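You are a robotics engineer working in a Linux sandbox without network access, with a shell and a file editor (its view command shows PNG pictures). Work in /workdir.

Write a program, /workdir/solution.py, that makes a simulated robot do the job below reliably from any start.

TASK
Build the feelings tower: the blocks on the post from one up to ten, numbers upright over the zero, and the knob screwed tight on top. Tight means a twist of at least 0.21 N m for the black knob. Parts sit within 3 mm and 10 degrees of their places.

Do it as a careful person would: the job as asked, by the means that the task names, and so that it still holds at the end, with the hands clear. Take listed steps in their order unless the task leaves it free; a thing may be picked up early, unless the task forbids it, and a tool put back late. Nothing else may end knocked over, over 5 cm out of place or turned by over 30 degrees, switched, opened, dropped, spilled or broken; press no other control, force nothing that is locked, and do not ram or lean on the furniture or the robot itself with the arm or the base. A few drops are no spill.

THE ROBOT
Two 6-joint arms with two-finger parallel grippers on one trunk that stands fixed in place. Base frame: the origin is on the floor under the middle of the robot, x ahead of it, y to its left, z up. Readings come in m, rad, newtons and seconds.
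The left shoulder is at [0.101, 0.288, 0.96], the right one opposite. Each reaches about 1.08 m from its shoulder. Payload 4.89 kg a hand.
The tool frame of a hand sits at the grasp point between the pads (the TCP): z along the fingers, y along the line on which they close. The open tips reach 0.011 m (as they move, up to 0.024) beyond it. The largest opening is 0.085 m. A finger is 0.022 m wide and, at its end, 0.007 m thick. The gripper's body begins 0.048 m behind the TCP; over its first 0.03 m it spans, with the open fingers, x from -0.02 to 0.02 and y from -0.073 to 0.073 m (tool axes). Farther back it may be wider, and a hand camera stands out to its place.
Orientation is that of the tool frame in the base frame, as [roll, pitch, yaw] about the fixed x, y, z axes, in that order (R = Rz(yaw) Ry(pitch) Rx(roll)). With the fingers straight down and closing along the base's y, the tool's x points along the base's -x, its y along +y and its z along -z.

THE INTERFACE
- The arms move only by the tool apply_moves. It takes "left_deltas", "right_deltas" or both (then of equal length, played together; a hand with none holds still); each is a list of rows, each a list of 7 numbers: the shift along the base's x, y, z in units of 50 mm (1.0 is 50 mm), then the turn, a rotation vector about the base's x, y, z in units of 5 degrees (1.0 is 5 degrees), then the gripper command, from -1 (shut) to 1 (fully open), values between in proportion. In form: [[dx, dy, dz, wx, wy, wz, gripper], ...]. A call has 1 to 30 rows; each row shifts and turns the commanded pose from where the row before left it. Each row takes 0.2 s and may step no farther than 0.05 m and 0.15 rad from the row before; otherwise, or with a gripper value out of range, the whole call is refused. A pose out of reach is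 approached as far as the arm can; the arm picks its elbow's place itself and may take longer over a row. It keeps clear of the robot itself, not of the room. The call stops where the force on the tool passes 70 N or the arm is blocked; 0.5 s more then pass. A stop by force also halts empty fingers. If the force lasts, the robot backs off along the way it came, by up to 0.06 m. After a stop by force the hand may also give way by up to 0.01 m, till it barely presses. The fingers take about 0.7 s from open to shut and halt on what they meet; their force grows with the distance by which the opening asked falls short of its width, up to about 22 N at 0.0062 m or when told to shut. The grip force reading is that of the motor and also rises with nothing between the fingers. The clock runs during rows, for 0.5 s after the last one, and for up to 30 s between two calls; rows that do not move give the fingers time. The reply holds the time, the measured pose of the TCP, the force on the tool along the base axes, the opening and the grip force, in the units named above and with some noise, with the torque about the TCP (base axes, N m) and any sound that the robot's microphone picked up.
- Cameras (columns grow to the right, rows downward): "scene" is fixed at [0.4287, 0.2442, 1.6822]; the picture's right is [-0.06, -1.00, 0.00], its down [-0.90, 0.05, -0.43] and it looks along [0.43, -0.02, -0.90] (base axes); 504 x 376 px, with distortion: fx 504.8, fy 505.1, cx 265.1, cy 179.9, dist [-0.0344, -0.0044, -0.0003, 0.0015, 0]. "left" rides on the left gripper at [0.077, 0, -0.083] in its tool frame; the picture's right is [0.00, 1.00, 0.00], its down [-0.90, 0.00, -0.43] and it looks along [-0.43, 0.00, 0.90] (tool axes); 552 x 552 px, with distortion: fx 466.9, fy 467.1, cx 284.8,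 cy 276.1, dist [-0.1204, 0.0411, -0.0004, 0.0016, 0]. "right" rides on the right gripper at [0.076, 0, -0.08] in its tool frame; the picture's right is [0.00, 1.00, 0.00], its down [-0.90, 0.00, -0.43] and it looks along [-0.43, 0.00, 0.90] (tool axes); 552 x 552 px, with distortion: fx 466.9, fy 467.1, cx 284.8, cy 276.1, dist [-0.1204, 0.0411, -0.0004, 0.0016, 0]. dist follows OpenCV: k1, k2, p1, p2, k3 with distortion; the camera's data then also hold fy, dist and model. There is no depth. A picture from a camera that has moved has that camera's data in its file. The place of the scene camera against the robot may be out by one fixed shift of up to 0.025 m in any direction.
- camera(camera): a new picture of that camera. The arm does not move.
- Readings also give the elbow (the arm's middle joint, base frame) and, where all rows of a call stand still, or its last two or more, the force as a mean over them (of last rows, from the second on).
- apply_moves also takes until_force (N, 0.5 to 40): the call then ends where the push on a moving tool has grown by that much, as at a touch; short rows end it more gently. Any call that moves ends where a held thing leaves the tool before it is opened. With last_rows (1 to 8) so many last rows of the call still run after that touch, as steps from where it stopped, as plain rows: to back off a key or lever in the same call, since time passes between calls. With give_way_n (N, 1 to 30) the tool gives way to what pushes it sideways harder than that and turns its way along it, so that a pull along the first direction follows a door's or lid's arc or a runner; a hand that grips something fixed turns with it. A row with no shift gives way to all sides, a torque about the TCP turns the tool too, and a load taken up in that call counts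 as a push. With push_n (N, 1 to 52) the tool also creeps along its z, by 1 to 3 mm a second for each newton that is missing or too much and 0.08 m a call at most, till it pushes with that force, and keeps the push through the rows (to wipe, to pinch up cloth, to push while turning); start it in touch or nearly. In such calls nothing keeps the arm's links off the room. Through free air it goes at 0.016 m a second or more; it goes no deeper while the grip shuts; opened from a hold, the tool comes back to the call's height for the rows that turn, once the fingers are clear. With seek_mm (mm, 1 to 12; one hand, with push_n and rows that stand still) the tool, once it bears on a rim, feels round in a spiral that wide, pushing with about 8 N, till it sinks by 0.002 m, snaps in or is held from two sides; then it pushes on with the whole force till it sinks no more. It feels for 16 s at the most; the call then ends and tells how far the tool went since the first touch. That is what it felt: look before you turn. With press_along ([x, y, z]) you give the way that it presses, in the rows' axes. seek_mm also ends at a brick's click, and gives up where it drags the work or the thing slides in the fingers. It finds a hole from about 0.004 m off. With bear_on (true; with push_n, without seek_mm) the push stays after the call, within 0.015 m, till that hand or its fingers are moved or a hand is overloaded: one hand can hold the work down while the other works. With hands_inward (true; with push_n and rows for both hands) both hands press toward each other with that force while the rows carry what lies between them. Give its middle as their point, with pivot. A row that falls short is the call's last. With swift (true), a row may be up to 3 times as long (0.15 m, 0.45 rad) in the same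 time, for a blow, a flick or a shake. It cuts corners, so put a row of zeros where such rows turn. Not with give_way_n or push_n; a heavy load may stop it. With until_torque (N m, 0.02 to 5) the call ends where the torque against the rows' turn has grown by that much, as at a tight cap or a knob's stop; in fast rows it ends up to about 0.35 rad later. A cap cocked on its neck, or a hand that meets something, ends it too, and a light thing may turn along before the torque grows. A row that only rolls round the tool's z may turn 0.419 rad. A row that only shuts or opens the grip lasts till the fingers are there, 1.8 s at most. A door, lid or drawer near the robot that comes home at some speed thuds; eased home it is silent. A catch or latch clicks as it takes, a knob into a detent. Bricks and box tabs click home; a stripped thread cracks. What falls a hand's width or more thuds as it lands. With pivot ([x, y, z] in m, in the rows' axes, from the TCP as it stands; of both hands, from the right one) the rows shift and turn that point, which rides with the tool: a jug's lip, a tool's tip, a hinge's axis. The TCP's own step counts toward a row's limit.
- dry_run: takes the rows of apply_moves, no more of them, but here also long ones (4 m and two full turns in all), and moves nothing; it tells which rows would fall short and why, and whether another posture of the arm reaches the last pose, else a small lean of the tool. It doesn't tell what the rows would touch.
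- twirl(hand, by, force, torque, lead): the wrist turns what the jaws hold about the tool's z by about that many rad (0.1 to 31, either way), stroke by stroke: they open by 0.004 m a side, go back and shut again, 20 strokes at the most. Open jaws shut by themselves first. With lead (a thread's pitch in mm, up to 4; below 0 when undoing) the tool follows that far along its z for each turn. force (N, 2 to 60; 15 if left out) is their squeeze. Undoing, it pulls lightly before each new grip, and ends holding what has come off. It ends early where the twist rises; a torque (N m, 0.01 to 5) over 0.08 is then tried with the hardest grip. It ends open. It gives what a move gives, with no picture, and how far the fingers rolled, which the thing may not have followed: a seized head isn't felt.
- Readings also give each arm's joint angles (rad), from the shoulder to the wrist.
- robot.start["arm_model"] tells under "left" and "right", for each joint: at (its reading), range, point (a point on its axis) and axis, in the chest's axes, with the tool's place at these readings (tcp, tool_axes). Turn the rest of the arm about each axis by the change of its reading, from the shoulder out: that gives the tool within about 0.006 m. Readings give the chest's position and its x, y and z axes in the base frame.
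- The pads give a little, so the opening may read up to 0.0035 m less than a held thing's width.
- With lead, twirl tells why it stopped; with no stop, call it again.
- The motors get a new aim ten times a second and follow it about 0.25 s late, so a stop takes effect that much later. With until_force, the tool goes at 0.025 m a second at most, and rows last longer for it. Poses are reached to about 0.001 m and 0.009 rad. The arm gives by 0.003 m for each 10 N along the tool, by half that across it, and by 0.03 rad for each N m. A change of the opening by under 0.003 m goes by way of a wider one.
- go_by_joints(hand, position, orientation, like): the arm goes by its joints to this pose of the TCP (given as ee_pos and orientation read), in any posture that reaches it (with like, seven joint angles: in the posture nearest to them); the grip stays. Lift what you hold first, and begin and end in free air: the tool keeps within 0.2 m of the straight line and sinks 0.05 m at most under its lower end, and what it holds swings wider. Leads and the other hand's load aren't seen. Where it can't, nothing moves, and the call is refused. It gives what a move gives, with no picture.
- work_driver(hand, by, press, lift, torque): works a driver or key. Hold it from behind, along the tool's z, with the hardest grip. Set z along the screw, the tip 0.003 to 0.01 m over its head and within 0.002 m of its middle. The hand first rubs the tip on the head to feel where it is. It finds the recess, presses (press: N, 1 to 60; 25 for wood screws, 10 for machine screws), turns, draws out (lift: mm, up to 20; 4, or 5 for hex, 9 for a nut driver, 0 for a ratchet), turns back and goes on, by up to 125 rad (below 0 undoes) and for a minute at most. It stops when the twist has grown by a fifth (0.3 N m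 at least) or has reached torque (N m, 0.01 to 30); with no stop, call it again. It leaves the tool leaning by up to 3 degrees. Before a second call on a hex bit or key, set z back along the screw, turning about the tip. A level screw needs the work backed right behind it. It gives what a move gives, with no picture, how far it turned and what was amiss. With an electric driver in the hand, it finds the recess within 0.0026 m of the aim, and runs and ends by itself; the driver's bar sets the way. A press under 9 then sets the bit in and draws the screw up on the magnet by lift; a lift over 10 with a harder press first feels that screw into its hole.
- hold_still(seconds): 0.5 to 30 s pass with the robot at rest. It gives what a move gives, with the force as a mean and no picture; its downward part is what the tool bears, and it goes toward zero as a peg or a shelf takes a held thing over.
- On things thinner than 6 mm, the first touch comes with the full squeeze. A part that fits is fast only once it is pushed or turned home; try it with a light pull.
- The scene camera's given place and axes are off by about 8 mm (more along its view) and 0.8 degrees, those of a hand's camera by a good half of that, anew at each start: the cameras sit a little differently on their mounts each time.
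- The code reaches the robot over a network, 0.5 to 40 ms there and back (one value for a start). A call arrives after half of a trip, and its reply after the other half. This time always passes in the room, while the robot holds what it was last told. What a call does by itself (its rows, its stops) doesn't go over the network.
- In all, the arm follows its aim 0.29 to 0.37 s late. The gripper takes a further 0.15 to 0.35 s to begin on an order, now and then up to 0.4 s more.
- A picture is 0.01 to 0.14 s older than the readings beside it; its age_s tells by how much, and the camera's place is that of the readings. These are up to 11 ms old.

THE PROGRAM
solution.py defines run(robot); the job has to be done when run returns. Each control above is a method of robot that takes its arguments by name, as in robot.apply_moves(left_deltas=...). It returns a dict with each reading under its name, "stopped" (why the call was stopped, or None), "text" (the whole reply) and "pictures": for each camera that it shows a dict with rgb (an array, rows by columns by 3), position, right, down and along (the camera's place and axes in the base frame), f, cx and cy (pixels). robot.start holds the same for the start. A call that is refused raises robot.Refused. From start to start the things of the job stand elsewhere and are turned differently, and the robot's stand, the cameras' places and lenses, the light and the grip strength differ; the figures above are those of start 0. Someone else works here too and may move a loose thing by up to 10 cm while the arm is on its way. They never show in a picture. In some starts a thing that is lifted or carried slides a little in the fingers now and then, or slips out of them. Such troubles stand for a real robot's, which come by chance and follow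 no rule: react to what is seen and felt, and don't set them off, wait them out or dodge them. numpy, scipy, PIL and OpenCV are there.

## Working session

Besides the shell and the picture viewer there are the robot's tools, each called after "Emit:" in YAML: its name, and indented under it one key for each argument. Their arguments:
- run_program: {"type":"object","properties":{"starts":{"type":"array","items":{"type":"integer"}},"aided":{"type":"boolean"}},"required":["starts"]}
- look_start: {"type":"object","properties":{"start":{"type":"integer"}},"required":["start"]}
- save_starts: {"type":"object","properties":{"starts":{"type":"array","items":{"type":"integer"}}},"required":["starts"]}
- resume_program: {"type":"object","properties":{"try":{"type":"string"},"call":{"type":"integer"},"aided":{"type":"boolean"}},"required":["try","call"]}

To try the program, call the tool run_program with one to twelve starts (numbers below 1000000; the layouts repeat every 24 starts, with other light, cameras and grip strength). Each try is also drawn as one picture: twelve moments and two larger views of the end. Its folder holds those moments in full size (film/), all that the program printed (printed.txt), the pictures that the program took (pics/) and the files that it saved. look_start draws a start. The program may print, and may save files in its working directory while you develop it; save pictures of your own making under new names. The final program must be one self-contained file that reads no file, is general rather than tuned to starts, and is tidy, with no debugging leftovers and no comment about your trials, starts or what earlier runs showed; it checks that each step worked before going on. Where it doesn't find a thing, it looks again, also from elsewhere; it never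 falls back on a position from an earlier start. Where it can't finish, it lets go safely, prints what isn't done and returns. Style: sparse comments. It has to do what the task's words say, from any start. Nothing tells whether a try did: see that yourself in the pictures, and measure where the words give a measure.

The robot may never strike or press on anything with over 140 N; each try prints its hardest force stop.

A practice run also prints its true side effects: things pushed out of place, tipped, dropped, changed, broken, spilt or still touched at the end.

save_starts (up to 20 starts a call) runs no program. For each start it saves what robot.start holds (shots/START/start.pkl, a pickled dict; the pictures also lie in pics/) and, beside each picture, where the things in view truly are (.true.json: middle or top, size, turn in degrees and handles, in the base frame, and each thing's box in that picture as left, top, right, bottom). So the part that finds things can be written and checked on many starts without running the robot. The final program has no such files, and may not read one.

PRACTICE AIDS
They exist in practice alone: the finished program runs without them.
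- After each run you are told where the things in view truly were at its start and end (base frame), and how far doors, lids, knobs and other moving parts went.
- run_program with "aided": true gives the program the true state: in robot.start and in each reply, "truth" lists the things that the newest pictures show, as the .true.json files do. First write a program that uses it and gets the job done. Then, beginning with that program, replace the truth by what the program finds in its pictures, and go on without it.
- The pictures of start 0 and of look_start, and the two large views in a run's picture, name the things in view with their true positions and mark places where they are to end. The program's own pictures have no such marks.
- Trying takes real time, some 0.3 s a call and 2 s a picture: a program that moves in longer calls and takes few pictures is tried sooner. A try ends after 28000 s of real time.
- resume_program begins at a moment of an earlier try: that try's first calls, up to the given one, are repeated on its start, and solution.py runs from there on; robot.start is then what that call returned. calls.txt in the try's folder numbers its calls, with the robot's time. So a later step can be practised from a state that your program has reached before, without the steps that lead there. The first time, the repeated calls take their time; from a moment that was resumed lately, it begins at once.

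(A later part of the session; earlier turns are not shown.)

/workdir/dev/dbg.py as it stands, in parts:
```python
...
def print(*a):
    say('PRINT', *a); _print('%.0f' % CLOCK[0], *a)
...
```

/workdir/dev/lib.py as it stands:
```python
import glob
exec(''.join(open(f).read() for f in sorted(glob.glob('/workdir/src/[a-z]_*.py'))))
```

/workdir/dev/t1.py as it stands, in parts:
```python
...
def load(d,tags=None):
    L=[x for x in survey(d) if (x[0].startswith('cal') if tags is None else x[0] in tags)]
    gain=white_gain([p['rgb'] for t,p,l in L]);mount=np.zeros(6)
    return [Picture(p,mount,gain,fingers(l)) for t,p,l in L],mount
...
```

```bash
cd /workdir && cat src/e_job.py
```

```text
# ---------------------------------------------------------------- the job

BLOCKS = range(1, 11)
RIGHT_REST = np.array([0.48, -0.33, 1.1, 0, 0, 0])
SURVEY = np.array([(0.70, 0.35, 1.08, 0, 0, 0), (0.80, 0.34, 1.03, 90, 0, 0), (0.80, 0.03, 1.03, 90, 0, 0),
                   (0.74, 0.00, 1.07, 0, 0, 0), (0.68, 0.17, 1.00, 0, 25, 0),
                   (0.80, 0.20, 1.03, -90, 10, 0)]) * [1, 1, 1, DEG, DEG, DEG]
THREAD_LEAD_MM, TIGHT_TORQUE = 1.25, 0.34


class Job:
    def __init__(self, robot):
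        self.robot = robot
        self.hand, self.helper = Hand(robot, "left"), Hand(robot, "right")
        self.scene = Scene()
        self.mount, self.gain = np.zeros(6), np.ones(3)
        self.tracks = {}
        self.pictures = {}
        self.doubted = set()
        self.last_seen = {}
        self.tight = False

    def planner(self, without=None):
        return Planner(self.scene, self.hand.arm, without, self.helper.balls())

    def travel(self, goal, opening=None):
        """Takes the left hand to the goal by a free path."""
        hand = self.hand
        if opening is not None:
            hand.opening = opening
        for _ in range(3):
            path = self.planner().route(hand.pose, goal, hand.hold.width if hand.hold else hand.opening, hand.hold)
            if path is None:
                raise Retry("there is no free path")
            if hand.move(*path, step=0.03 if hand.hold else 0.04) and np.linalg.norm(hand.pose[:3] - goal[:3]) < 0.01:
                return
        raise Retry("the hand did not get there")

    # ------------------------------------------------------------ looking

    def snap(self):
        hand = self.hand
        data = self.robot.camera(camera=hand.name)["pictures"][hand.name]
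        held = [hand.hold.placed(hand.pose)] if hand.hold else []
        return Picture(data, self.mount, self.gain, hand.fingers() + held)

    def look(self):
        """Takes a picture and notes which of the lying parts are no longer where they were."""
        picture = self.snap()
        for name, part in list(self.scene.loose.items()):
            sighting = Sighting(part, picture, 4, self.scene.things())
            if sighting.in_view > 0.7 and sighting.expected > 20 and len(sighting.points) < 0.25 * sighting.expected:
                self.doubted.add(name)
        for name in list(self.doubted - {"knob", "stand"}):
            self.detect(name, [picture])
        return picture

    def known(self, name):
        return self.scene.stand if name == "stand" else self.scene.loose.get(name)

    def note(self, part, pictures):
        """Takes a part's new place into the scene."""
        if part.name == "stand":
            self.scene.stand = part
        else:
            self.scene.loose[part.name] = part
        self.last_seen[part.name] = part.centre
        self.pictures[part.name] = list(pictures)
        self.doubted.discard(part.name)
        self.tracks.pop(part.name, None)

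    def others(self, name):
        """What may hide the part."""
        tower = self.scene.tower() if name == "stand" and name in self.doubted else []
        return [box for box in self.scene.things()[:-len(tower) or None] if box is not self.known(name)]

    def on_table(self, part):
        scene, (x, y, _) = self.scene, part.centre
        fixed = [box for box in (scene.sheet, scene.speaker, None if part.name == "stand" else scene.stand) if box]
        return x > 0.58 and y < (scene.wall or 1) and all(box.distance(part.centre) > 0.004 for box in fixed)

    def detect(self, name, pictures, any_side=False):
        """Looks for the part on the table in these pictures; notes and returns it if it is found."""
        others, tried, best = self.others(name), [], (0.0, None)
        for picture in pictures:
            for part in guesses(name, picture, self.scene.table, any_side):
                if not self.on_table(part) or any(np.linalg.norm(part.centre - at) < 0.004 for at in tried):
                    continue
                share, sightings = fit(part, pictures, others=others)
                tried += [part.centre] * (share > 0.6)
                views = sum(sighting.in_view for sighting in sightings)
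                if share > (0.58 if name == "knob" else 0.66) and views > (1.3 if name == "knob" else 0.55):
                    best = max(best, (share + 0.05 * min(views, 3), part), key=lambda option: option[0])
        if best[1]:
            self.note(best[1], pictures)
        return best[1]

    def survey(self):
        """Looks the table over, calibrates the hand's camera on the blocks and finds the room."""
        scene = self.scene
        self.helper.move(RIGHT_REST)
        pictures = []
        for pose in SURVEY:
            self.hand.move(pose, pose)
            pictures.append(self.snap())
        self.gain = white_gain([picture.raw for picture in pictures])
        for picture in pictures:
            picture.balance(self.gain)
        tracks = [track for track in (track_of(name, pictures, scene.table) for name in (*BLOCKS, "stand")) if track]
        if len(tracks) < 4:
            raise GiveUp("too few of the tower's parts are in sight")
        scene.table = calibrate(self.mount, scene.table, tracks)
        for picture in pictures:
            picture.maps.clear()
        scene.wall, scene.sheet = find_wall(pictures, scene.table), find_sheet(pictures, scene.table)
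        scene.speaker = find_speaker(pictures, scene.table)
        for part, _ in tracks:
            self.note(part, pictures)
        for reach in (3, 2):
            for part, _ in tracks:
                sightings = [Sighting(part, picture, reach, scene.things()) for picture in pictures]
                self.tracks[part.name] = [s for s in sightings if s.in_view > 0.3 and s.hits(part) > 0.5 * s.expected]
            self.recalibrate()
        for name in ("stand", *BLOCKS, "knob"):
            if not self.known(name) and not self.detect(name, pictures):
                self.doubted.add(name)
        self.locate("stand")

    def recalibrate(self):
        tracks = [(self.known(name), sightings) for name, sightings in self.tracks.items()]
        self.scene.table = calibrate(self.mount, self.scene.table, tracks)

    def view(self, points, weights, pictures):
        """Moves to a new view of the points and takes a picture; None if there is no such view."""
        hand = self.hand
        earlier = [picture.eye for picture in pictures]
        planner = self.planner()
        planner.random = np.random.default_rng(int(10 * self.robot_time()))
        pose = planner.view(hand.pose, points, weights, hand.hold.width if hand.hold else WIDEST, hand.hold, earlier)
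        if pose is None:
            return None
        self.travel(pose, None if hand.hold else WIDEST)
        return self.look()

    def robot_time(self):
        return self.hand.reply["time_s"]

    def search(self, name):
        """Looks from view to view, outward from where the part was last seen, till it is found."""
        scene = self.scene
        cells = scene.grid((0.6, 1.1), -0.15, 0.005, 0.025)
        cells = cells[(scene.sheet.distance(cells) > 0.01) & (scene.speaker.distance(cells) > 0.01)]
        apart = np.linalg.norm(cells[:, :2] - self.last_seen.get(name, cells.mean(0))[:2], axis=1)
        weights, pictures = np.exp(-apart / 0.08), []
        for _ in range(14):
            picture = self.view(cells, weights, pictures)
            if picture is None:
                break
            pictures.append(picture)
            weights[picture.shows(cells, scene.things(), 30)] *= 0.2
            if self.detect(name, pictures[-3:], any_side=True) or self.detect(name, pictures[-1:], any_side=True):
                return
        raise GiveUp(f"{Part(name)} is nowhere to be seen")

    def locate(self, name):
        """The part as it lies, with the side that carries its print made sure of."""
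        if name in self.doubted:
            self.search(name)
        for _ in range(4):
            part, pictures = self.known(name), self.pictures[name]
            if name == "knob" or not pictures or read_print(part, pictures, self.scene.things()) > 0.45:
                break
            picture = self.view(part.to_base(part.shape), np.ones(len(part.shape)), pictures)
            if picture and not self.confirm(name, picture):
                raise Retry(f"{part} is not where it was")
        return self.known(name)

    def confirm(self, name, picture):
        """Measures the part anew near its known place; tells whether it was there."""
        old = self.known(name)
        for reaches in ((6, 3, 2), (16, 8, 4, 2)):
            part = old.at(old.centre)
            share, sightings = fit(part, [picture], reaches=reaches, others=self.others(name))
            if share > (0.4 if name == "knob" else 0.6) and sightings[0].in_view > 0.3:
                break
        else:
            self.doubted.add(name)
            return False
        if np.abs(part.to_base(part.shape) - old.to_base(old.shape)).max() > 0.002 and name != "knob":
            self.note(part, [picture])
        elif name in self.tracks and part.is_block:
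            self.tracks[name] += sightings
            self.pictures[name].append(picture)
            self.recalibrate()
        else:
            self.note(part, self.pictures[name][-6:] + [picture])
        return True

    def inspect(self):
        """Measures how the held part sits in the fingers; returns the picture."""
        hand = self.hand
        picture = self.look()
        pose, blockers, picture.blockers = hand.pose, picture.blockers, []
        axes, expected = tool_axes(pose), hand.hold.placed(pose)
        freedom = np.c_[FREE[:, :3], np.r_[0, 0, 0, axes[:, 1]]]
        enough = 0.62 if expected.is_block else 0.4
        if not expected.is_block:
            freedom = freedom[:, :3]
        best = (0.0, expected)
        for pitch, reaches in ((0, (14, 7, 3, 3)), (0, (40, 20, 10, 5, 3)), (0.4, (30, 15, 7, 3)), (-0.4, (30, 15, 7, 3))):
            if best[0] < enough and (expected.is_block or not pitch):
                part = expected.at(expected.centre, turn(pitch * axes[:, 1]) @ expected.axes)
                best = max(best, (fit(part, [picture], freedom, reaches)[0], part), key=lambda option: option[0])
        picture.blockers = blockers
        if best[0] > enough - 0.2:
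            hand.hold = Hold(best[1], pose[:3], axes)
            picture.blockers[-1] = best[1]
        return picture

    # ------------------------------------------------------------ handling

    def pick(self, name):
        """Takes the part in a grasp that leads to the tower, or brings it nearer to one."""
        hand, part = self.hand, self.locate(name)
        grasp = self.planner(name).best_grasp(part)
        if grasp is None:
            return self.drag(part)
        pose, hold = grasp
        before = part.at(part.centre)
        self.travel(raised(pose, LOOK_HEIGHT), hold.opening)
        picture = self.look()
        if self.known(name) is part and not self.confirm(name, picture):
            self.detect(name, [picture])
        if name in self.doubted:
            raise Retry(f"{part} is not where it was")
        part = self.locate(name)
        turned = turn_of(part.axes @ before.axes.T) if part.is_block else np.zeros(3)
        if np.linalg.norm(part.centre - before.centre) > 0.004 or np.linalg.norm(turned) > 6 * DEG:
            raise Retry(f"{part} lies otherwise than thought")
        if np.linalg.norm(hand.pose[:3] - pose[:3]) > 1.2 * LOOK_HEIGHT:
            self.travel(raised(pose, LOOK_HEIGHT), hold.opening)
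        pose = self.planner(name).grasp(part, pose[3] + turned[2], pose[4])
        hand.move(raised(pose, 0.028))
        if hand.feel(pose, 6) and hand.pose[2] > pose[2] + 0.004:
            hand.move(raised(pose, LOOK_HEIGHT))
            self.doubted.update(self.scene.loose)
            self.look()
            self.doubted.intersection_update({name})
            raise Retry(f"a finger came down on something beside {part}")
        hand.settle(pose, 0.0012)
        hand.grip(0.0)
        if not -0.005 < hand.width - hold.width < 0.004:
            hand.grip(hold.opening)
            hand.move(raised(pose, LOOK_HEIGHT))
            self.doubted.add(name)
            raise Retry(f"the fingers did not close on {part}")
        self.tracks.pop(name, None)
        grasped = hand.pose
        hand.hold = Hold(self.scene.loose.pop(name), grasped[:3], tool_axes(grasped))
        hand.move(raised(pose, LOOK_HEIGHT), step=0.03)

    def drag(self, part):
        """Draws a part out of a corner with one fingertip."""
        hand = self.hand
        plan = self.planner(part.name).dragging(part)
        if plan is None:
            if len(self.pictures[part.name]) > 8:
                raise GiveUp(f"{part} lies where the hand cannot get at it")
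        else:
            pose, opening, shift = plan
            self.travel(raised(pose, 0.025), opening)
            hand.settle(raised(pose, 0.025))
            if hand.feel(raised(pose, -0.005), 3) or hand.pose[2] < pose[2]:
                pressed = raised(hand.pose, -0.001)
                hand.move(shifted(pressed, shift), step=0.006)
                part.centre = part.centre + shift
            hand.move(raised(hand.pose, 0.025))
        picture = self.view(part.to_base(part.shape), np.ones(len(part.shape)), [])
        if not (picture and self.detect(part.name, [picture])):
            self.doubted.add(part.name)

    def let_go(self, then):
        """Opens the fingers and takes them away; returns the part as it was left."""
        hand = self.hand
        hold, hand.hold = hand.hold, None
        part = hold.placed(hand.pose)
        hand.grip(hold.opening)
        hand.move(then(hand.pose))
        return part

    def lay_down(self):
        hand = self.hand
        for _ in range(3):
            self.inspect()
            hold = hand.hold
            plan = self.planner().laying([hold], self.last_seen[hold.part.name])
            if plan is None:
                raise GiveUp(f"there is no place to lay {hold.part} down")
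            pose = plan[1]
            self.travel(raised(pose, 0.03))
            hand.feel(raised(pose, -0.001), 4)
            if hand.pose[2] < pose[2] + 0.008:
                break
            hand.move(raised(pose, LOOK_HEIGHT))
        part = self.let_go(lambda here: raised(here, LOOK_HEIGHT))
        lowest = np.abs(part.axes[2]).argmax()
        up = part.axes[:, lowest] * np.sign(part.axes[2, lowest])
        part.axes = turn(np.cross(up, UP)) @ part.axes
        part.centre[2] = self.scene.table + part.rise()
        self.note(part, [])

    def line_up(self):
        """Brings the held part over the post; returns the pose that seats it, or None."""
        hand = self.hand
        for _ in range(3):
            poses = self.planner().mounting(hand.hold)
            if poses is None:
                return None
            self.travel(stood_back(poses[1]))
            if self.confirm("stand", self.inspect()):
                break
            self.locate("stand")
        for _ in range(3):
            poses = self.planner().mounting(hand.hold)
            if poses is None:
                return None
            if np.linalg.norm(hand.pose[:3] - poses[1][:3]) < 0.004:
                hand.settle(poses[1])
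                return poses[0]
            hand.move(poses[1], step=0.03)
            self.inspect()
        return None

    def thread(self, name):
        """Carries the held block down the post to its seat and lets it go there."""
        hand, scene = self.hand, self.scene
        goal = self.line_up()
        if goal is None:
            return self.lay_down()
        over = hand.pose
        on_post = max(goal[2], over[2] - 0.034)
        for attempt in range(3):
            hand.feel(np.r_[goal[:2], on_post - 0.001, goal[3:]], 7)
            if hand.pose[2] < on_post + 0.008:
                break
            hand.move(over)
            goal = self.line_up() if attempt < 2 else None
            if goal is None:
                return self.lay_down()
        for attempt in range(6):
            if hand.pose[2] < goal[2] + 0.002:
                break
            if attempt:
                self.inspect()
                gap = hand.hold.placed(hand.pose).centre[2] - scene.seat(name).centre[2]
                goal[2] = hand.pose[2] - gap
                if gap < 0.002:
                    break
            goal[:2] = hand.pose[:2] + np.clip(0.0004 * hand.force()[:2], -0.002, 0.002)
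            hand.feel(raised(goal, -0.001), 8 + 2 * attempt)
        self.let_go(withdrawn)
        self.last_seen[name] = scene.stand.centre
        if not self.seated(name, self.look()):
            self.doubted.add(name)
            raise Retry(f"block {name} is not at its seat")

    def seated(self, name, picture):
        """Whether the picture shows the part at its place in the tower; counts a block as stacked."""
        scene = self.scene
        seat, part = scene.seat(name), scene.seat(name)
        others = [box for box in scene.things() if getattr(box, "name", None) != name]
        share, sightings = fit(part, [picture], FREE[:, [2, 5]] if part.is_block else FREE[:, [2]], (8, 4, 3), others[:0])
        there = share > 0.4 and sightings[0].in_view > 0.4 and abs(part.centre[2] - seat.centre[2]) < 0.003
        if there and part.is_block:
            scene.stacked = max(scene.stacked, name)
        return there

    def screw(self):
        """Sets the held knob on the stud and turns it tight while the right hand holds the stand."""
        hand = self.hand
        goal = self.line_up()
        if goal is None:
            return self.lay_down()
        hand.feel(goal, 3)
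        hold, hand.hold = hand.hold, None
        self.last_seen["knob"] = self.scene.stand.centre
        self.twirl(4 * np.pi)
        self.hold_stand()
        for _ in range(5):
            if "torque asked for" in self.twirl(5 * np.pi):
                self.tight = True
                break
        self.release_stand()
        hand.move(raised(hand.pose, 0.03))

    def twirl(self, angle):
        hand = self.hand
        hand.reply = self.robot.twirl(hand=hand.name, by=angle, force=15, torque=TIGHT_TORQUE, lead=THREAD_LEAD_MM)
        hand.opening = hand.width
        return hand.reply["stopped"] or ""

    def helper_planner(self):
        return Planner(self.scene, self.helper.arm, None, self.hand.balls())

    def hold_stand(self):
        helper, stand, planner = self.helper, self.scene.stand, self.helper_planner()
        spots = stand.to_base(np.array([(x, y, stand.half[2]) for x in (-0.046, -0.023, 0, 0.023, 0.046)
                                        for y in (-0.033, 0, 0.033)]))
        poses = np.array([(*spot - aimed(azimuth, tilt) @ [0.011, 0, tip_reach(0)], azimuth, tilt, 0)
                          for spot in spots for tilt in np.array([35, 42, 50]) * DEG
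                          for azimuth in helper.arm.bearing(spot) + np.arange(-40, 41, 10) * DEG])
        rooms = planner.column_room(raised(poses, 0.015), 0.0, 0.02) - 0.005 * poses[:, 4]
        pose = poses[rooms.argmax()]
        path = rooms.max() > -0.005 and planner.route(helper.pose, raised(pose, 0.02), 0.0)
        if not path:
            raise GiveUp("the right hand cannot reach the stand to hold it")
        helper.opening = 0.0
        helper.move(*path)
        helper.feel(raised(pose, -0.004), 4)
        helper.play([helper.row()] * 8, push_n=20, press_along=[0, 0, -1], bear_on=True)

    def release_stand(self):
        helper = self.helper
        if np.linalg.norm(helper.pose[:3] - RIGHT_REST[:3]) > 0.05:
            helper.move(raised(helper.pose, 0.025))
            helper.move(*self.helper_planner().route(helper.pose, RIGHT_REST, 0.0) or [withdrawn(helper.pose)])

    def done(self, name):
        return self.tight if name == "knob" else self.scene.stacked >= name

    def add(self, name):
        """Puts one part into the tower, planning anew whenever something goes amiss."""
        hand = self.hand
        for _ in range(16):
            try:
                if not hand.hold:
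                    self.pick(name)
                if hand.hold:
                    self.screw() if name == "knob" else self.thread(name)
            except Slipped:
                print(f"{Part(name)} slipped from the fingers")
                self.last_seen[name] = hand.hold.placed(hand.pose).centre
                self.doubted.add(name)
                hand.hold = None
            except Retry as reason:
                print(f"Trying again: {reason}")
            if self.done(name):
                return
        raise GiveUp(f"{Part(name)} could not be put on")

    def build(self):
        self.survey()
        for name in (*BLOCKS, "knob"):
            self.add(name)


def run(robot):
    job = Job(robot)
    try:
        job.build()
        print("The tower is built and the knob is tight.")
    except (GiveUp, robot.Refused) as reason:
        print(f"Stopped: {reason}.")
```

```bash
cd /workdir && ls runs runs/* | head -80; ls shots | head -30; cat dev/p1.py dev/k1.py dev/viz.py dev/mont.py
```

```text
runs:
002_start1
004_start0
005_start0
006_start1
006_start10
006_start11
006_start12
006_start15
006_start16
006_start18
006_start19
006_start2
006_start21
006_start23
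006_start4
007_start13
007_start16

runs/002_start1:
pics

runs/004_start0:
calls.txt
film
film.png
log.pkl
pics
printed.txt
solution.py

runs/005_start0:
calls.txt
film
film.png
log.pkl
pics
printed.txt
solution.py

runs/006_start1:
calls.txt
film
film.png
log.pkl
pics
printed.txt
solution.py

runs/006_start10:
calls.txt
film
film.png
log.pkl
pics
printed.txt
solution.py

runs/006_start11:
calls.txt
film
film.png
log.pkl
pics
printed.txt
solution.py

runs/006_start12:
calls.txt
film
film.png
log.pkl
pics
printed.txt
solution.py

runs/006_start15:
calls.txt
film
film.png
0
1
10
11
12
13
14
15
16
17
18
19
2
20
21
22
23
3
4
5
6
7
8
9
import sys;sys.path.insert(0,'dev')
from lib import *; from tr import *; import time,pickle
OFF=dict(enumerate([0,.05,0,.05,.05,.05,0,.05,.05,.05,0,.05,0,.1,.05,.05,.15,.05,.05,.05,0,.05,.05,.15]))
def scene_of(s):
    T=truth(s);sc=Scene();o=OFF[s]
    for n,t in T.items():
        p=Part(n);p=p.at([*t['centre'][:2],.73+p.rise()],yawed(t['yaw']*DEG))
        if n=='stand': sc.stand=p
        else: sc.loose[n]=p
    sc.wall=.568+o;sc.speaker=Box([.857,-.083+o,.73+.0625],np.eye(3),SPEAKER_SIZE)
    fx=max(1.0,max(p.centre[0] for p in sc.loose.values())+.05)
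    ax=turn([0,20*DEG,0]);sc.sheet=Box(np.array([fx,.17+o,.73])+ax@[.098,0,.14],ax,(.2,.46,.34))
    return sc
if __name__=='__main__':
  for s in map(int,sys.argv[1:]) if sys.argv[1:] else range(24):
    sc=scene_of(s);st=pickle.load(open(f'shots/{s}/start.pkl','rb'));arm=Arm(st,'left');out=[];t0=time.time()
    cur=np.array([.7,.2,1.05,0,0,0]);nv=0
    def go(goal,op,hold=None):
        global cur,nv
        r=P.route(cur,goal,op,hold)
        if r is None: out.append('NOROUTE')
        else: nv+=len(r)-1
        cur=goal
    for n in list(range(1,11))+['knob']:
        for k in range(7):
            P=Planner(sc,arm,n);part=sc.loose[n];g=P.best_grasp(part)
            if not g:
                d=P.dragging(part)
                if not d: out.append(f'{n}:NOGRASP');break
                go(raised(d[0],.03),d[1]);cur=shifted(cur,d[2]);part.centre=part.centre+d[2];out.append('DRAG(%s|%.0f|%s)'%(' '.join('%.0f'%v for v in d[0][3:]/DEG),d[1]*1e3,(d[2][:2]*100).round().astype(int)));continue
            pose,hold=g;go(raised(pose,LOOK_HEIGHT),hold.opening);del sc.loose[n];m=P.mounting(hold)
            if m:
                go(stood_back(m[1]),hold.width,hold);cur=withdrawn(m[0]);out.append(f'{n}');break
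            l=P.laying([hold],part.centre)
            go(raised(l[1],LOOK_HEIGHT),hold.width,hold);sc.loose[n]=hold.placed(l[1]);out.append(f'[{pose[3]/DEG:.0f}/{pose[4]/DEG:.0f} {np.linalg.norm(sc.loose[n].centre-part.centre)*100:.0f}cm]')
        sc.loose.pop(n,None)
        if n!='knob': sc.stacked=n
    print(s,'t%.1f'%(time.time()-t0),'vias',nv,' '.join(out),flush=True)
import sys;sys.path.insert(0,'dev')
from lib import *; import pickle
L=pickle.load(open(sys.argv[1]+'/log.pkl','rb'));st=L[0][2];M=st['arm_model']['left']
def fk(q):
    R=np.eye(3);t=np.zeros(3);P=[];A=[]
    for i in range(7):
        p=R@np.array(M['point'][i])+t;a=R@np.array(M['axis'][i]);P.append(p);A.append(a)
        r=turn(a*(q[i]-M['at'][i]));t=r@(t-p)+p;R=r@R
    return np.array(P)+st['chest position'],np.array(A),R@np.array(M['tcp'])+t+st['chest position']
arm=Arm(st,'left')
for i in map(int,sys.argv[2:]):
    o=L[i][2];P,A,tcp=fk(o['left_joint angles']);pose=arm.pose_of(np.array(o['left_ee_pos']),Rotation.from_euler('xyz',o['left_orientation']).as_matrix())
    c,r,_=arm.balls(pose[None],hand_balls(.05))
    print(i,[k[-10:] for k in o if 'leant' in k],'tcp',o['left_ee_pos'],(tcp-o['left_ee_pos']).round(3),'elbow',P[3].round(3),o['left_elbow'],'w1',P[4].round(3),'n',A[4].round(2),'knee',P[5].round(3),'model end',(c[0,-10]+(c[0,-9]-c[0,-10])*16/29).round(3))
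from lib import *
def crop(part,pic,z=None,reach=3,others=(),size=360,gamma=.7):
    px=pic.project(part.to_base(part.shape));c=(px.min(0)+px.max(0))/2;z=size/((px.max(0)-px.min(0)).max()+24)
    M=np.array([[z,0,size/2-z*c[0]],[0,z,size/2-z*c[1]]])
    im=cv2.warpAffine(pic.raw[...,::-1].copy(),M,(size,size),flags=cv2.INTER_CUBIC);im=(255*(im/255.)**gamma).astype(np.uint8)
    pts,_=outline(part,pic,1.0);s=Sighting(part,pic,reach,others)
    for p in pic.project(part.to_base(pts))@M[:,:2].T+M[:,2]: cv2.circle(im,tuple(np.round(p).astype(int).tolist()),0,(255,255,255),-1)
    for p in s.pixels@M[:,:2].T+M[:,2]: cv2.circle(im,tuple(np.round(p).astype(int).tolist()),1,(255,0,255),-1)
    return im
def sheet(ims,cols,f='v/a.png'):
    ims=list(ims)
    while len(ims)%cols: ims.append(np.zeros_like(ims[0]))
    cv2.imwrite(f,np.vstack([np.hstack(ims[i:i+cols]) for i in range(0,len(ims),cols)]))
import sys,cv2,numpy as np
# usage: mont.py out cols scale file[:x0,y0,x1,y1] ...
out,cols,sc=sys.argv[1],int(sys.argv[2]),float(sys.argv[3])
ims=[]
for a in sys.argv[4:]:
    f,_,c=a.partition(':'); im=cv2.imread(f)
    if c:
        x0,y0,x1,y1=map(int,c.split(',')); im=im[y0:y1,x0:x1]
    ims.append(cv2.resize(im,None,fx=sc,fy=sc,interpolation=cv2.INTER_CUBIC if sc>1 else cv2.INTER_AREA))
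h=max(i.shape[0] for i in ims);w=max(i.shape[1] for i in ims)
ims=[cv2.copyMakeBorder(i,0,h-i.shape[0],0,w-i.shape[1],cv2.BORDER_CONSTANT) for i in ims]
while len(ims)%cols: ims.append(np.zeros_like(ims[0]))
cv2.imwrite(out,np.vstack([np.hstack(ims[i:i+cols]) for i in range(0,len(ims),cols)]))
```

View /workdir/start0/pics/000_scene.png

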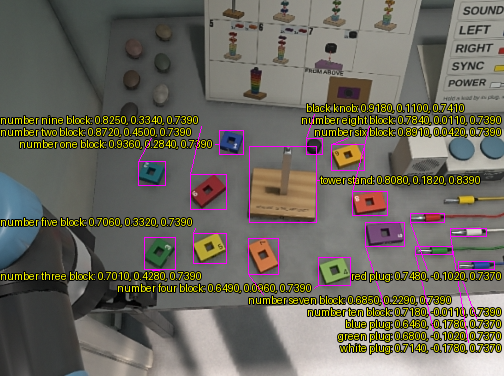

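```bash
cd /workdir && ls runs/007_start16/pics | head -14; python dev/mont.py v/a.png 3 0.8 $(ls runs/007_start16/pics/*left.png | sed -n 2,7p); cat runs/007_start16/printed.txt | head -40; grep -v '!!' runs/007_start16/trace.txt | head -60
```

```text
000_left.json
000_left.png
000_right.json
000_right.png
000_scene.json
000_scene.png
004_left.json
004_left.png
006_left.json
006_left.png
009_left.json
009_left.png
011_left.json
011_left.png
112 Trying again: a finger came down on something beside block 2
258 Trying again: the fingers did not close on block 6
376 Trying again: a finger came down on something beside block 9
410 Trying again: block 10 lies otherwise than thought
412 Trying again: block 10 is not where it was
421 Trying again: block 10 is not where it was
431 Trying again: block 10 is not where it was
442 Trying again: block 10 is not where it was
449 Trying again: block 10 is not where it was
455 Trying again: block 10 is not where it was
462 Trying again: block 10 is not where it was
468 Trying again: block 10 is not where it was
478 Trying again: block 10 is not where it was
486 Trying again: block 10 is not where it was
494 Trying again: block 10 is not where it was
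504 Trying again: block 10 is not where it was
512 Trying again: block 10 lies otherwise than thought
513 Trying again: block 10 is not where it was
519 Trying again: block 10 is not where it was
519 Stopped: block 10 could not be put on.
calls 297 cpu 55 odd 299
   0.0 > survey
  23.0  detect knob [pic3 pic5 pic7 pic9 pic11 pic13] -> knob[832.5, 559.2, 741.5] yaw 7 up 1.00  cpu6
  23.0  print stand[809.5, 302.1, 748.3] yaw -90 up 1.00 lead 1.06
  23.0 > pick 1
  23.0  print 1[916.6, 460.4, 739.8] yaw -80 up 1.00 lead 1.00
  23.0  best_grasp 1[916.6, 460.4, 739.8] yaw -80 up 1.00 -> [(914.2 474.1 757.6|-80.1 38.0 0.0) hold[0.0, 0.0, 22.6]]  
  23.0  route (801.9 200.6 1028.5|-89.7 10.1 0.3) (914.2 474.1 817.6|-80.1 38.0 0.0) 0.054 None -> [(916.9 316.3 988.6|-85.3 31.3 0.1) (914.2 474.1 817.6|-80.1 38.0 0.0)]  
  44.1  confirm 1 pic15 -> True 1[916.4, 460.1, 739.7] yaw -80 up 1.00 share 1.00 
  44.1  print 1[916.4, 460.1, 739.7] yaw -80 up 1.00 lead 1.05
  47.7  feel (914.0 473.8 757.5|-80.2 38.0 0.0) 6 -> False (913.5 473.7 758.0|-80.1 37.9 -0.0) F [-0.7, -0.6, 0.3] 
  49.9  grip 0 -> None 0.0379 
  51.1 > thread 1
  51.1  > lay_down
  51.1   inspect -> pic20 hold[0.5, -0.4, 23.3] 1[915.3, 459.6, 797.2] yaw -80 up 1.00 share 0.81 
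  51.1   route (913.3 473.4 815.9|-80.1 37.9 -0.0) (896.3 481.1 788.4|13.4 38.1 0.0) 0.03802 hold[0.5, -0.4, 23.3] -> [(896.3 481.1 798.4|13.4 38.1 0.0) (896.3 481.1 788.4|13.4 38.1 0.0)]  
  57.6   feel (896.3 481.1 757.4|13.4 38.1 0.0) 4 -> False (897.3 481.9 758.2|13.3 38.1 0.0) F [0.1, 0.0, 3.2] 
  58.8   grip 0.05402 -> None 0.0543 
  60.1 > pick 1
  60.1  best_grasp 1[911.0, 484.8, 739.7] yaw 13 up 1.00 -> [(913.8 472.6 757.6|103.3 35.0 0.0) hold[-0.0, -0.0, 21.8]]  
  60.1  route (897.5 482.8 816.8|13.3 38.1 0.0) (913.8 472.6 817.6|103.3 35.0 0.0) 0.056 None -> [(913.8 472.6 817.6|103.3 35.0 0.0)]  
  63.7  confirm 1 pic26 -> True 1[910.6, 485.1, 739.7] yaw 13 up 1.00 share 1.00 
  63.7  print 1[910.6, 485.1, 739.7] yaw 13 up 1.00 lead 1.05
  66.9  feel (913.5 473.0 757.6|103.3 35.0 0.0) 6 -> False (914.5 472.5 759.2|103.2 34.9 -0.0) F [-0.3, 0.0, -1.3] 
  69.9  grip 0 -> None 0.0399 
  71.2 > thread 1
  71.2  route (913.7 471.3 815.7|102.8 35.0 -0.8) (808.2 364.7 985.0|-90.5 35.1 0.0) 0.04013 hold[2.3, 0.3, 22.0] -> [(808.2 364.7 985.0|-90.5 35.1 0.0)]  
  77.3  inspect -> pic33 hold[1.9, -0.0, 22.5] 1[805.9, 353.1, 965.3] yaw 180 up 1.00 share 0.83 
  77.3  confirm stand pic33 -> False stand[807.7, 263.9, 748.2] yaw 180 up 1.00 share 0.00 
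  77.3  > search stand
  77.3   route (806.0 364.6 984.7|-90.4 35.4 0.1) (875.5 369.1 964.4|-117.8 14.8 0.0) 0.04013 hold[1.9, -0.0, 22.5] -> [(875.5 369.1 964.4|-117.8 14.8 0.0)]  
  80.0   detect stand [pic35] -> stand[809.2, 302.5, 748.2] yaw 90 up 1.00  
  80.0  print stand[809.2, 302.5, 748.2] yaw -90 up 1.00 lead 0.80
  80.0  route (875.5 369.2 963.0|-117.9 14.6 0.0) (707.8 303.3 985.2|-0.4 35.0 0.0) 0.04013 hold[1.9, -0.0, 22.5] -> [(875.5 369.2 973.0|-117.9 14.6 0.0) (748.5 354.5 1016.7|-62.1 37.5 0.0) (707.8 303.3 985.2|-0.4 35.0 0.0)]  
  85.9  inspect -> pic37 hold[1.9, 0.4, 22.5] 1[720.5, 304.1, 966.8] yaw -90 up 1.00 share 0.83 
  85.9  confirm stand pic37 -> True stand[809.3, 302.0, 748.2] yaw -90 up 1.00 share 1.00 
  87.6  inspect -> pic39 hold[1.8, -0.1, 22.5] 1[808.7, 301.8, 965.0] yaw -90 up 1.00 share 0.84 
  93.3  feel (797.8 302.2 950.8|-0.3 35.2 0.0) 7 -> False (798.3 302.3 949.9|-0.2 35.0 0.3) F [0.2, 0.4, -0.7] 
  94.6  force -> [-0.27, 0.01, -0.27]  
 102.0  feel (798.2 302.3 786.2|-0.3 35.2 0.0) 8 -> False (797.5 302.2 787.1|-0.6 35.3 -0.0) F [-0.5, 0.0, 2.3] 
 103.2  grip 0.05613 -> None 0.0557 
 104.5  seated 1 pic48 -> True  
 104.5 > pick 2
 104.5  print 2[709.1, 450.1, 739.7] yaw -172 up 1.00 lead 1.00
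 104.5  best_grasp 2[709.1, 450.1, 739.7] yaw -172 up 1.00 -> [(695.3 448.2 757.5|8.0 38.0 0.0) hold[0.0, 0.0, 22.6]]  
 104.5  route (755.0 303.8 848.4|-0.1 35.3 -0.0) (695.3 448.2 817.5|8.0 38.0 0.0) 0.054 None -> [(695.3 448.2 817.5|8.0 38.0 0.0)]  
 107.1  confirm 2 pic50 -> True 2[709.0, 450.0, 739.7] yaw -172 up 1.00 share 1.00 
 107.1  print 2[709.0, 450.0, 739.7] yaw -172 up 1.00 lead 1.05
 110.2  feel (695.2 448.0 757.5|8.2 38.0 0.0) 6 -> True (695.0 447.5 770.5|8.4 38.0 0.0) F [0.1, 0.7, 2.4] 
 111.5  detect 2 [pic54] -> 2[699.2, 399.8, 739.7] yaw 3 up 1.00  
 111.5  detect 3 [pic54] -> 3[787.8, 429.3, 739.7] yaw 63 up 1.00  
 111.5  detect 4 [pic54] -> None  
 111.5  detect 5 [pic54] -> None  
 111.5  detect 6 [pic54] -> None  
 111.5  detect 7 [pic54] -> None  
 111.5  detect 8 [pic54] -> None  
 111.5  detect 9 [pic54] -> None  
 111.5  detect 10 [pic54] -> None  
 111.5 PRINT Trying again: a finger came down on something beside block 2
 111.5 > pick 2
 111.5  print 2[699.2, 399.8, 739.7] yaw -177 up 1.00 lead 1.00
```

View /workdir/v/a.png

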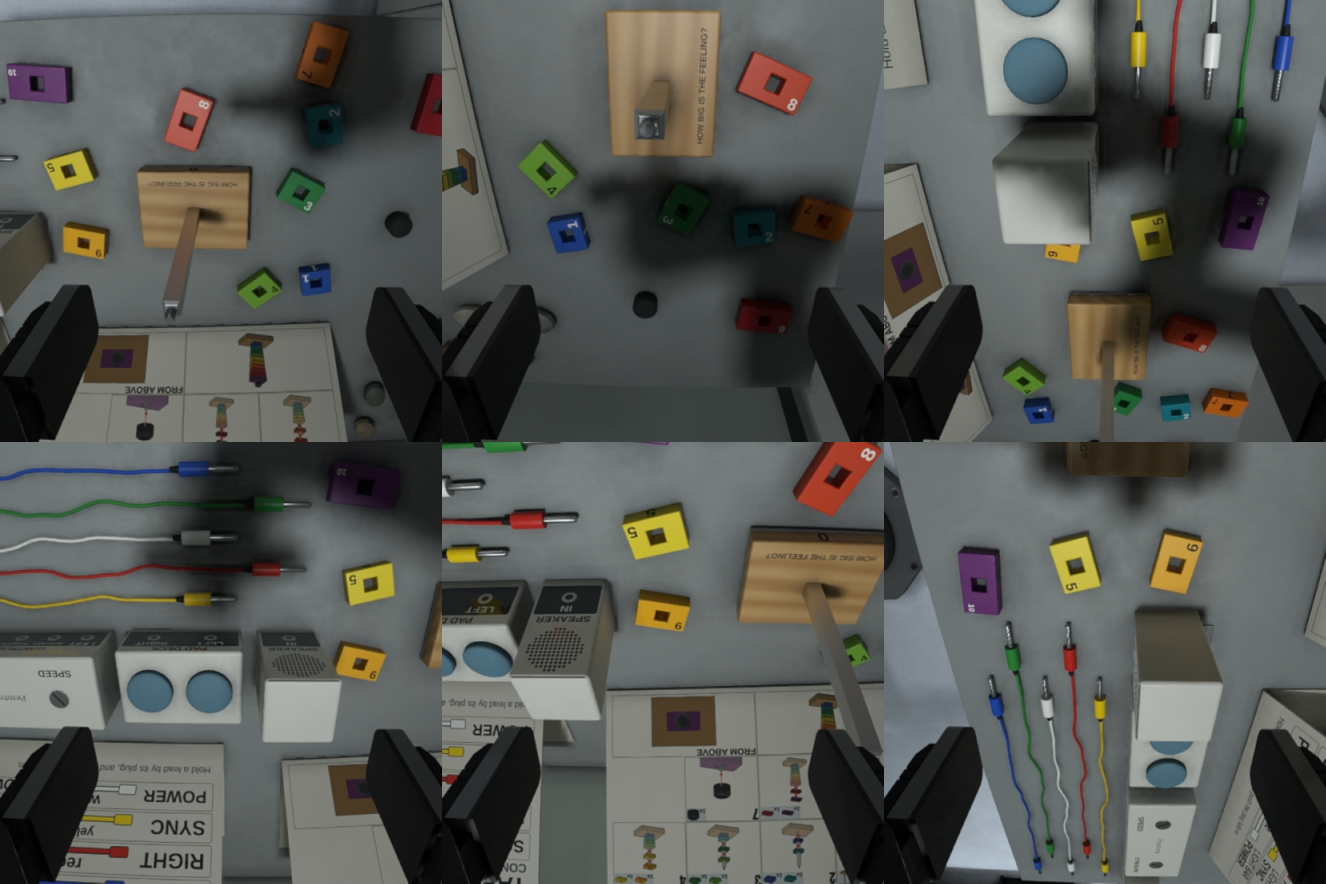

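```bash
cd /workdir && cat > dev/rp.py <<'EOF'
"""replay helpers: pictures of a run"""
import sys;sys.path.insert(0,'/workdir/dev')
from lib import *; import pickle,os
def log_of(d): return pickle.load(open(d+'/log.pkl','rb'))
def data_of(d,L,i,cam='left'):
    import json
    p=dict(L[i][2]['pictures'][cam])
    for f in sorted(glob.glob(d+'/pics/*_%s.json'%cam)):
        j=json.load(open(f))
        j=j.get('camera',j) if isinstance(j.get('camera'),dict) else j
        if np.allclose(j['position'],p['position'],atol=2e-4) and abs(int(os.path.basename(f)[:3])-i)<=i and (int(os.path.basename(f)[:3]) not in USED.setdefault(d,{}) or USED[d][int(os.path.basename(f)[:3])]==i):
            USED[d][int(os.path.basename(f)[:3])]=i
            p['rgb']=cv2.imread(f[:-4]+'png')[...,::-1].copy();p['file']=f[:-4]+'png';return p
USED={}
EOF
cat runs/007_start16/pics/004_left.json | head -c 600; echo; head -20 runs/007_start16/calls.txt; python - <<'EOF'
import json,glob
for f in glob.glob('/workdir/shots/*/pics/*.true.json'):
    for t in json.load(open(f))['things']:
        if 'door' in t['name'] or 'lever' in t['name']: print(f,t)
EOF
grep -i -n 'door\|lever' runs/007_start16/printed.txt runs/006_start16/printed.txt | head
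```

```text
{"position": [0.6242, 0.3475, 1.1635], "right": [0.0013, 1.0, 0.0003], "down": [0.9026, -0.0013, 0.4305], "along": [0.4305, -0.0003, -0.9026], "f": 466.9, "cx": 284.8, "cy": 276.1, "fy": 467.1, "dist": [-0.1204, 0.0411, -0.0004, 0.0016, 0], "model": "radial", "age_s": 0.053}
1 2.9 s apply_moves
2 6.0 s apply_moves
3 6.1 s camera
4 9.8 s apply_moves
5 9.8 s camera
6 12.8 s apply_moves
7 12.8 s camera
8 16.5 s apply_moves
9 16.6 s camera
10 18.9 s apply_moves
11 18.9 s camera
12 23.0 s apply_moves
13 23.1 s camera
14 44.1 s apply_moves
15 44.1 s camera
16 45.7 s apply_moves
17 47.7 s apply_moves
18 49.9 s apply_moves
19 51.1 s apply_moves
20 51.2 s camera
/workdir/shots/3/pics/000_scene.true.json {'name': 'door lever', 'centre': [0.439, 0.666, 1.021], 'handles': [[0.408, 0.588, 1.022]], 'moves': 'turns', 'axis': [0.0, -1.0, 0.0], 'pivot': [0.478, 0.646, 1.02], 'now': -0.0, 'shut_open': [0.0, 40.0], 'box': [-3, 315, 25, 362]}
/workdir/shots/3/pics/000_right.true.json {'name': 'door lever', 'centre': [0.439, 0.666, 1.021], 'handles': [[0.408, 0.588, 1.022]], 'moves': 'turns', 'axis': [0.0, -1.0, 0.0], 'pivot': [0.478, 0.646, 1.02], 'now': -0.0, 'shut_open': [0.0, 40.0]}
/workdir/shots/3/pics/000_left.true.json {'name': 'door lever', 'centre': [0.439, 0.666, 1.021], 'handles': [[0.408, 0.588, 1.022]], 'moves': 'turns', 'axis': [0.0, -1.0, 0.0], 'pivot': [0.478, 0.646, 1.02], 'now': -0.0, 'shut_open': [0.0, 40.0]}
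/workdir/shots/23/pics/000_scene.true.json {'name': 'door lever', 'centre': [0.439, 0.766, 1.021], 'handles': [[0.408, 0.688, 1.022]], 'moves': 'turns', 'axis': [0.0, -1.0, 0.0], 'pivot': [0.478, 0.746, 1.02], 'now': -0.0, 'shut_open': [0.0, 40.0], 'box': [101, 285, 133, 347]}
/workdir/shots/23/pics/000_right.true.json {'name': 'door lever', 'centre': [0.439, 0.766, 1.021], 'handles': [[0.408, 0.688, 1.022]], 'moves': 'turns', 'axis': [0.0, -1.0, 0.0], 'pivot': [0.478, 0.746, 1.02], 'now': -0.0, 'shut_open': [0.0, 40.0]}
/workdir/shots/23/pics/000_left.true.json {'name': 'door lever', 'centre': [0.439, 0.766, 1.021], 'handles': [[0.408, 0.688, 1.022]], 'moves': 'turns', 'axis': [0.0, -1.0, 0.0], 'pivot': [0.478, 0.746, 1.02], 'now': -0.0, 'shut_open': [0.0, 40.0]}
/workdir/shots/5/pics/000_scene.true.json {'name': 'door lever', 'centre': [0.439, 0.666, 1.021], 'handles': [[0.408, 0.588, 1.022]], 'moves': 'turns', 'axis': [0.0, -1.0, 0.0], 'pivot': [0.478, 0.646, 1.02], 'now': -0.0, 'shut_open': [0.0, 40.0], 'box': [3, 154, 17, 183]}
/workdir/shots/5/pics/000_right.true.json {'name': 'door lever', 'centre': [0.439, 0.666, 1.021], 'handles': [[0.408, 0.588, 1.022]], 'moves': 'turns', 'axis': [0.0, -1.0, 0.0], 'pivot': [0.478, 0.646, 1.02], 'now': -0.0, 'shut_open': [0.0, 40.0]}
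/workdir/shots/5/pics/000_left.true.json {'name': 'door lever', 'centre': [0.439, 0.666, 1.021], 'handles': [[0.408, 0.588, 1.022]], 'moves': 'turns', 'axis': [0.0, -1.0, 0.0], 'pivot': [0.478, 0.646, 1.02], 'now': -0.0, 'shut_open': [0.0, 40.0]}
/workdir/shots/2/pics/000_scene.true.json {'name': 'door lever', 'centre': [0.439, 0.616, 1.021], 'handles': [[0.408, 0.538, 1.022]], 'moves': 'turns', 'axis': [0.0, -1.0, 0.0], 'pivot': [0.478, 0.596, 1.02], 'now': -0.0, 'shut_open': [0.0, 40.0], 'box': [67, 287, 99, 300]}
/workdir/shots/2/pics/000_right.true.json {'name': 'door lever', 'centre': [0.439, 0.616, 1.021], 'handles': [[0.408, 0.538, 1.022]], 'moves': 'turns', 'axis': [0.0, -1.0, 0.0], 'pivot': [0.478, 0.596, 1.02], 'now': -0.0, 'shut_open': [0.0, 40.0]}
/workdir/shots/2/pics/000_left.true.json {'name': 'door lever', 'centre': [0.439, 0.616, 1.021], 'handles': [[0.408, 0.538, 1.022]], 'moves': 'turns', 'axis': [0.0, -1.0, 0.0], 'pivot': [0.478, 0.596, 1.02], 'now': -0.0, 'shut_open': [0.0, 40.0]}
/workdir/shots/19/pics/000_scene.true.json {'name': 'door lever', 'centre': [0.439, 0.666, 1.021], 'handles': [[0.408, 0.588, 1.022]], 'moves': 'turns', 'axis': [0.0, -1.0, 0.0], 'pivot': [0.478, 0.646, 1.02], 'now': -0.0, 'shut_open': [0.0, 40.0], 'box': [3, 57, 62, 79]}
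/workdir/shots/19/pics/000_right.true.json {'name': 'door lever', 'centre': [0.439, 0.666, 1.021], 'handles': [[0.408, 0.588, 1.022]], 'moves': 'turns', 'axis': [0.0, -1.0, 0.0], 'pivot': [0.478, 0.646, 1.02], 'now': -0.0, 'shut_open': [0.0, 40.0]}
/workdir/shots/19/pics/000_left.true.json {'name': 'door lever', 'centre': [0.439, 0.666, 1.021], 'handles': [[0.408, 0.588, 1.022]], 'moves': 'turns', 'axis': [0.0, -1.0, 0.0], 'pivot': [0.478, 0.646, 1.02], 'now': -0.0, 'shut_open': [0.0, 40.0]}
/workdir/shots/7/pics/000_scene.true.json {'name': 'door lever', 'centre': [0.439, 0.666, 1.021], 'handles': [[0.408, 0.588, 1.022]], 'moves': 'turns', 'axis': [0.0, -1.0, 0.0], 'pivot': [0.478, 0.646, 1.02], 'now': -0.0, 'shut_open': [0.0, 40.0], 'box': [30, 320, 74, 381]}
/workdir/shots/7/pics/000_right.true.json {'name': 'door lever', 'centre': [0.439, 0.666, 1.021], 'handles': [[0.408, 0.588, 1.022]], 'moves': 'turns', 'axis': [0.0, -1.0, 0.0], 'pivot': [0.478, 0.646, 1.02], 'now': -0.0, 'shut_open': [0.0, 40.0]}
/workdir/shots/7/pics/000_left.true.json {'name': 'door lever', 'centre': [0.439, 0.666, 1.021], 'handles': [[0.408, 0.588, 1.022]], 'moves': 'turns', 'axis': [0.0, -1.0, 0.0], 'pivot': [0.478, 0.646, 1.02], 'now': -0.0, 'shut_open': [0.0, 40.0]}
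/workdir/shots/20/pics/000_scene.true.json {'name': 'door', 'centre': [0.15, 0.616, 0.999], 'handles': [[0.422, 0.536, 0.978]], 'moves': 'turns', 'axis': [0.0, 0.0, -1.0], 'pivot': [-0.242, 0.592, 1.0], 'now': 0.0, 'shut_open': [0.0, 100.0], 'box': [-4, 249, 143, 382]}
/workdir/shots/20/pics/000_right.true.json {'name': 'door', 'centre': [0.15, 0.616, 0.999], 'handles': [[0.422, 0.536, 0.978]], 'moves': 'turns', 'axis': [0.0, 0.0, -1.0], 'pivot': [-0.242, 0.592, 1.0], 'now': 0.0, 'shut_open': [0.0, 100.0], 'box': [531, -15, 580, 101]}
/workdir/shots/20/pics/000_left.true.json {'name': 'door', 'centre': [0.15, 0.616, 0.999], 'handles': [[0.422, 0.536, 0.978]], 'moves': 'turns', 'axis': [0.0, 0.0, -1.0], 'pivot': [-0.242, 0.592, 1.0], 'now': 0.0, 'shut_open': [0.0, 100.0], 'box': [361, -21, 583, 319]}
/workdir/shots/12/pics/000_scene.true.json {'name': 'door lever', 'centre': [0.439, 0.616, 1.021], 'handles': [[0.408, 0.538, 1.022]], 'moves': 'turns', 'axis': [0.0, -1.0, 0.0], 'pivot': [0.478, 0.596, 1.02], 'now': -0.0, 'shut_open': [0.0, 40.0], 'box': [5, 148, 29, 179]}
/workdir/shots/12/pics/000_right.true.json {'name': 'door lever', 'centre': [0.439, 0.616, 1.021], 'handles': [[0.408, 0.538, 1.022]], 'moves': 'turns', 'axis': [0.0, -1.0, 0.0], 'pivot': [0.478, 0.596, 1.02], 'now': -0.0, 'shut_open': [0.0, 40.0]}
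/workdir/shots/12/pics/000_left.true.json {'name': 'door lever', 'centre': [0.439, 0.616, 1.021], 'handles': [[0.408, 0.538, 1.022]], 'moves': 'turns', 'axis': [0.0, -1.0, 0.0], 'pivot': [0.478, 0.596, 1.02], 'now': -0.0, 'shut_open': [0.0, 40.0]}
/workdir/shots/16/pics/000_scene.true.json {'name': 'door lever', 'centre': [0.439, 0.766, 1.021], 'handles': [[0.408, 0.688, 1.022]], 'moves': 'turns', 'axis': [0.0, -1.0, 0.0], 'pivot': [0.478, 0.746, 1.02], 'now': -0.0, 'shut_open': [0.0, 40.0], 'box': [25, 9, 92, 42]}
/workdir/shots/16/pics/000_scene.true.json {'name': 'door', 'centre': [0.15, 0.766, 0.999], 'handles': [[0.422, 0.686, 0.978]], 'moves': 'turns', 'axis': [0.0, 0.0, -1.0], 'pivot': [-0.242, 0.742, 1.0], 'now': 0.0, 'shut_open': [0.0, 100.0], 'box': [-4, -23, 187, 263]}
/workdir/shots/16/pics/000_right.true.json {'name': 'door lever', 'centre': [0.439, 0.766, 1.021], 'handles': [[0.408, 0.688, 1.022]], 'moves': 'turns', 'axis': [0.0, -1.0, 0.0], 'pivot': [0.478, 0.746, 1.02], 'now': -0.0, 'shut_open': [0.0, 40.0]}
/workdir/shots/16/pics/000_right.true.json {'name': 'door', 'centre': [0.15, 0.766, 0.999], 'handles': [[0.422, 0.686, 0.978]], 'moves': 'turns', 'axis': [0.0, 0.0, -1.0], 'pivot': [-0.242, 0.742, 1.0], 'now': 0.0, 'shut_open': [0.0, 100.0], 'box': [575, 109, 581, 129]}
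/workdir/shots/16/pics/000_left.true.json {'name': 'door lever', 'centre': [0.439, 0.766, 1.021], 'handles': [[0.408, 0.688, 1.022]], 'moves': 'turns', 'axis': [0.0, -1.0, 0.0], 'pivot': [0.478, 0.746, 1.02], 'now': -0.0, 'shut_open': [0.0, 40.0]}
/workdir/shots/16/pics/000_left.true.json {'name': 'door', 'centre': [0.15, 0.766, 0.999], 'handles': [[0.422, 0.686, 0.978]], 'moves': 'turns', 'axis': [0.0, 0.0, -1.0], 'pivot': [-0.242, 0.742, 1.0], 'now': 0.0, 'shut_open': [0.0, 100.0], 'box': [370, -21, 582, 361]}
/workdir/shots/1/pics/000_scene.true.json {'name': 'door lever', 'centre': [0.439, 0.666, 1.021], 'handles': [[0.408, 0.588, 1.022]], 'moves': 'turns', 'axis': [0.0, -1.0, 0.0], 'pivot': [0.478, 0.646, 1.02], 'now': -0.0, 'shut_open': [0.0, 40.0], 'box': [159, 343, 215, 384]}
/workdir/shots/1/pics/000_right.true.json {'name': 'door lever', 'centre': [0.439, 0.666, 1.021], 'handles': [[0.408, 0.588, 1.022]], 'moves': 'turns', 'axis': [0.0, -1.0, 0.0], 'pivot': [0.478, 0.646, 1.02], 'now': -0.0, 'shut_open': [0.0, 40.0]}
/workdir/shots/1/pics/000_left.true.json {'name': 'door lever', 'centre': [0.439, 0.666, 1.021], 'handles': [[0.408, 0.588, 1.022]], 'moves': 'turns', 'axis': [0.0, -1.0, 0.0], 'pivot': [0.478, 0.646, 1.02], 'now': -0.0, 'shut_open': [0.0, 40.0]}
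```

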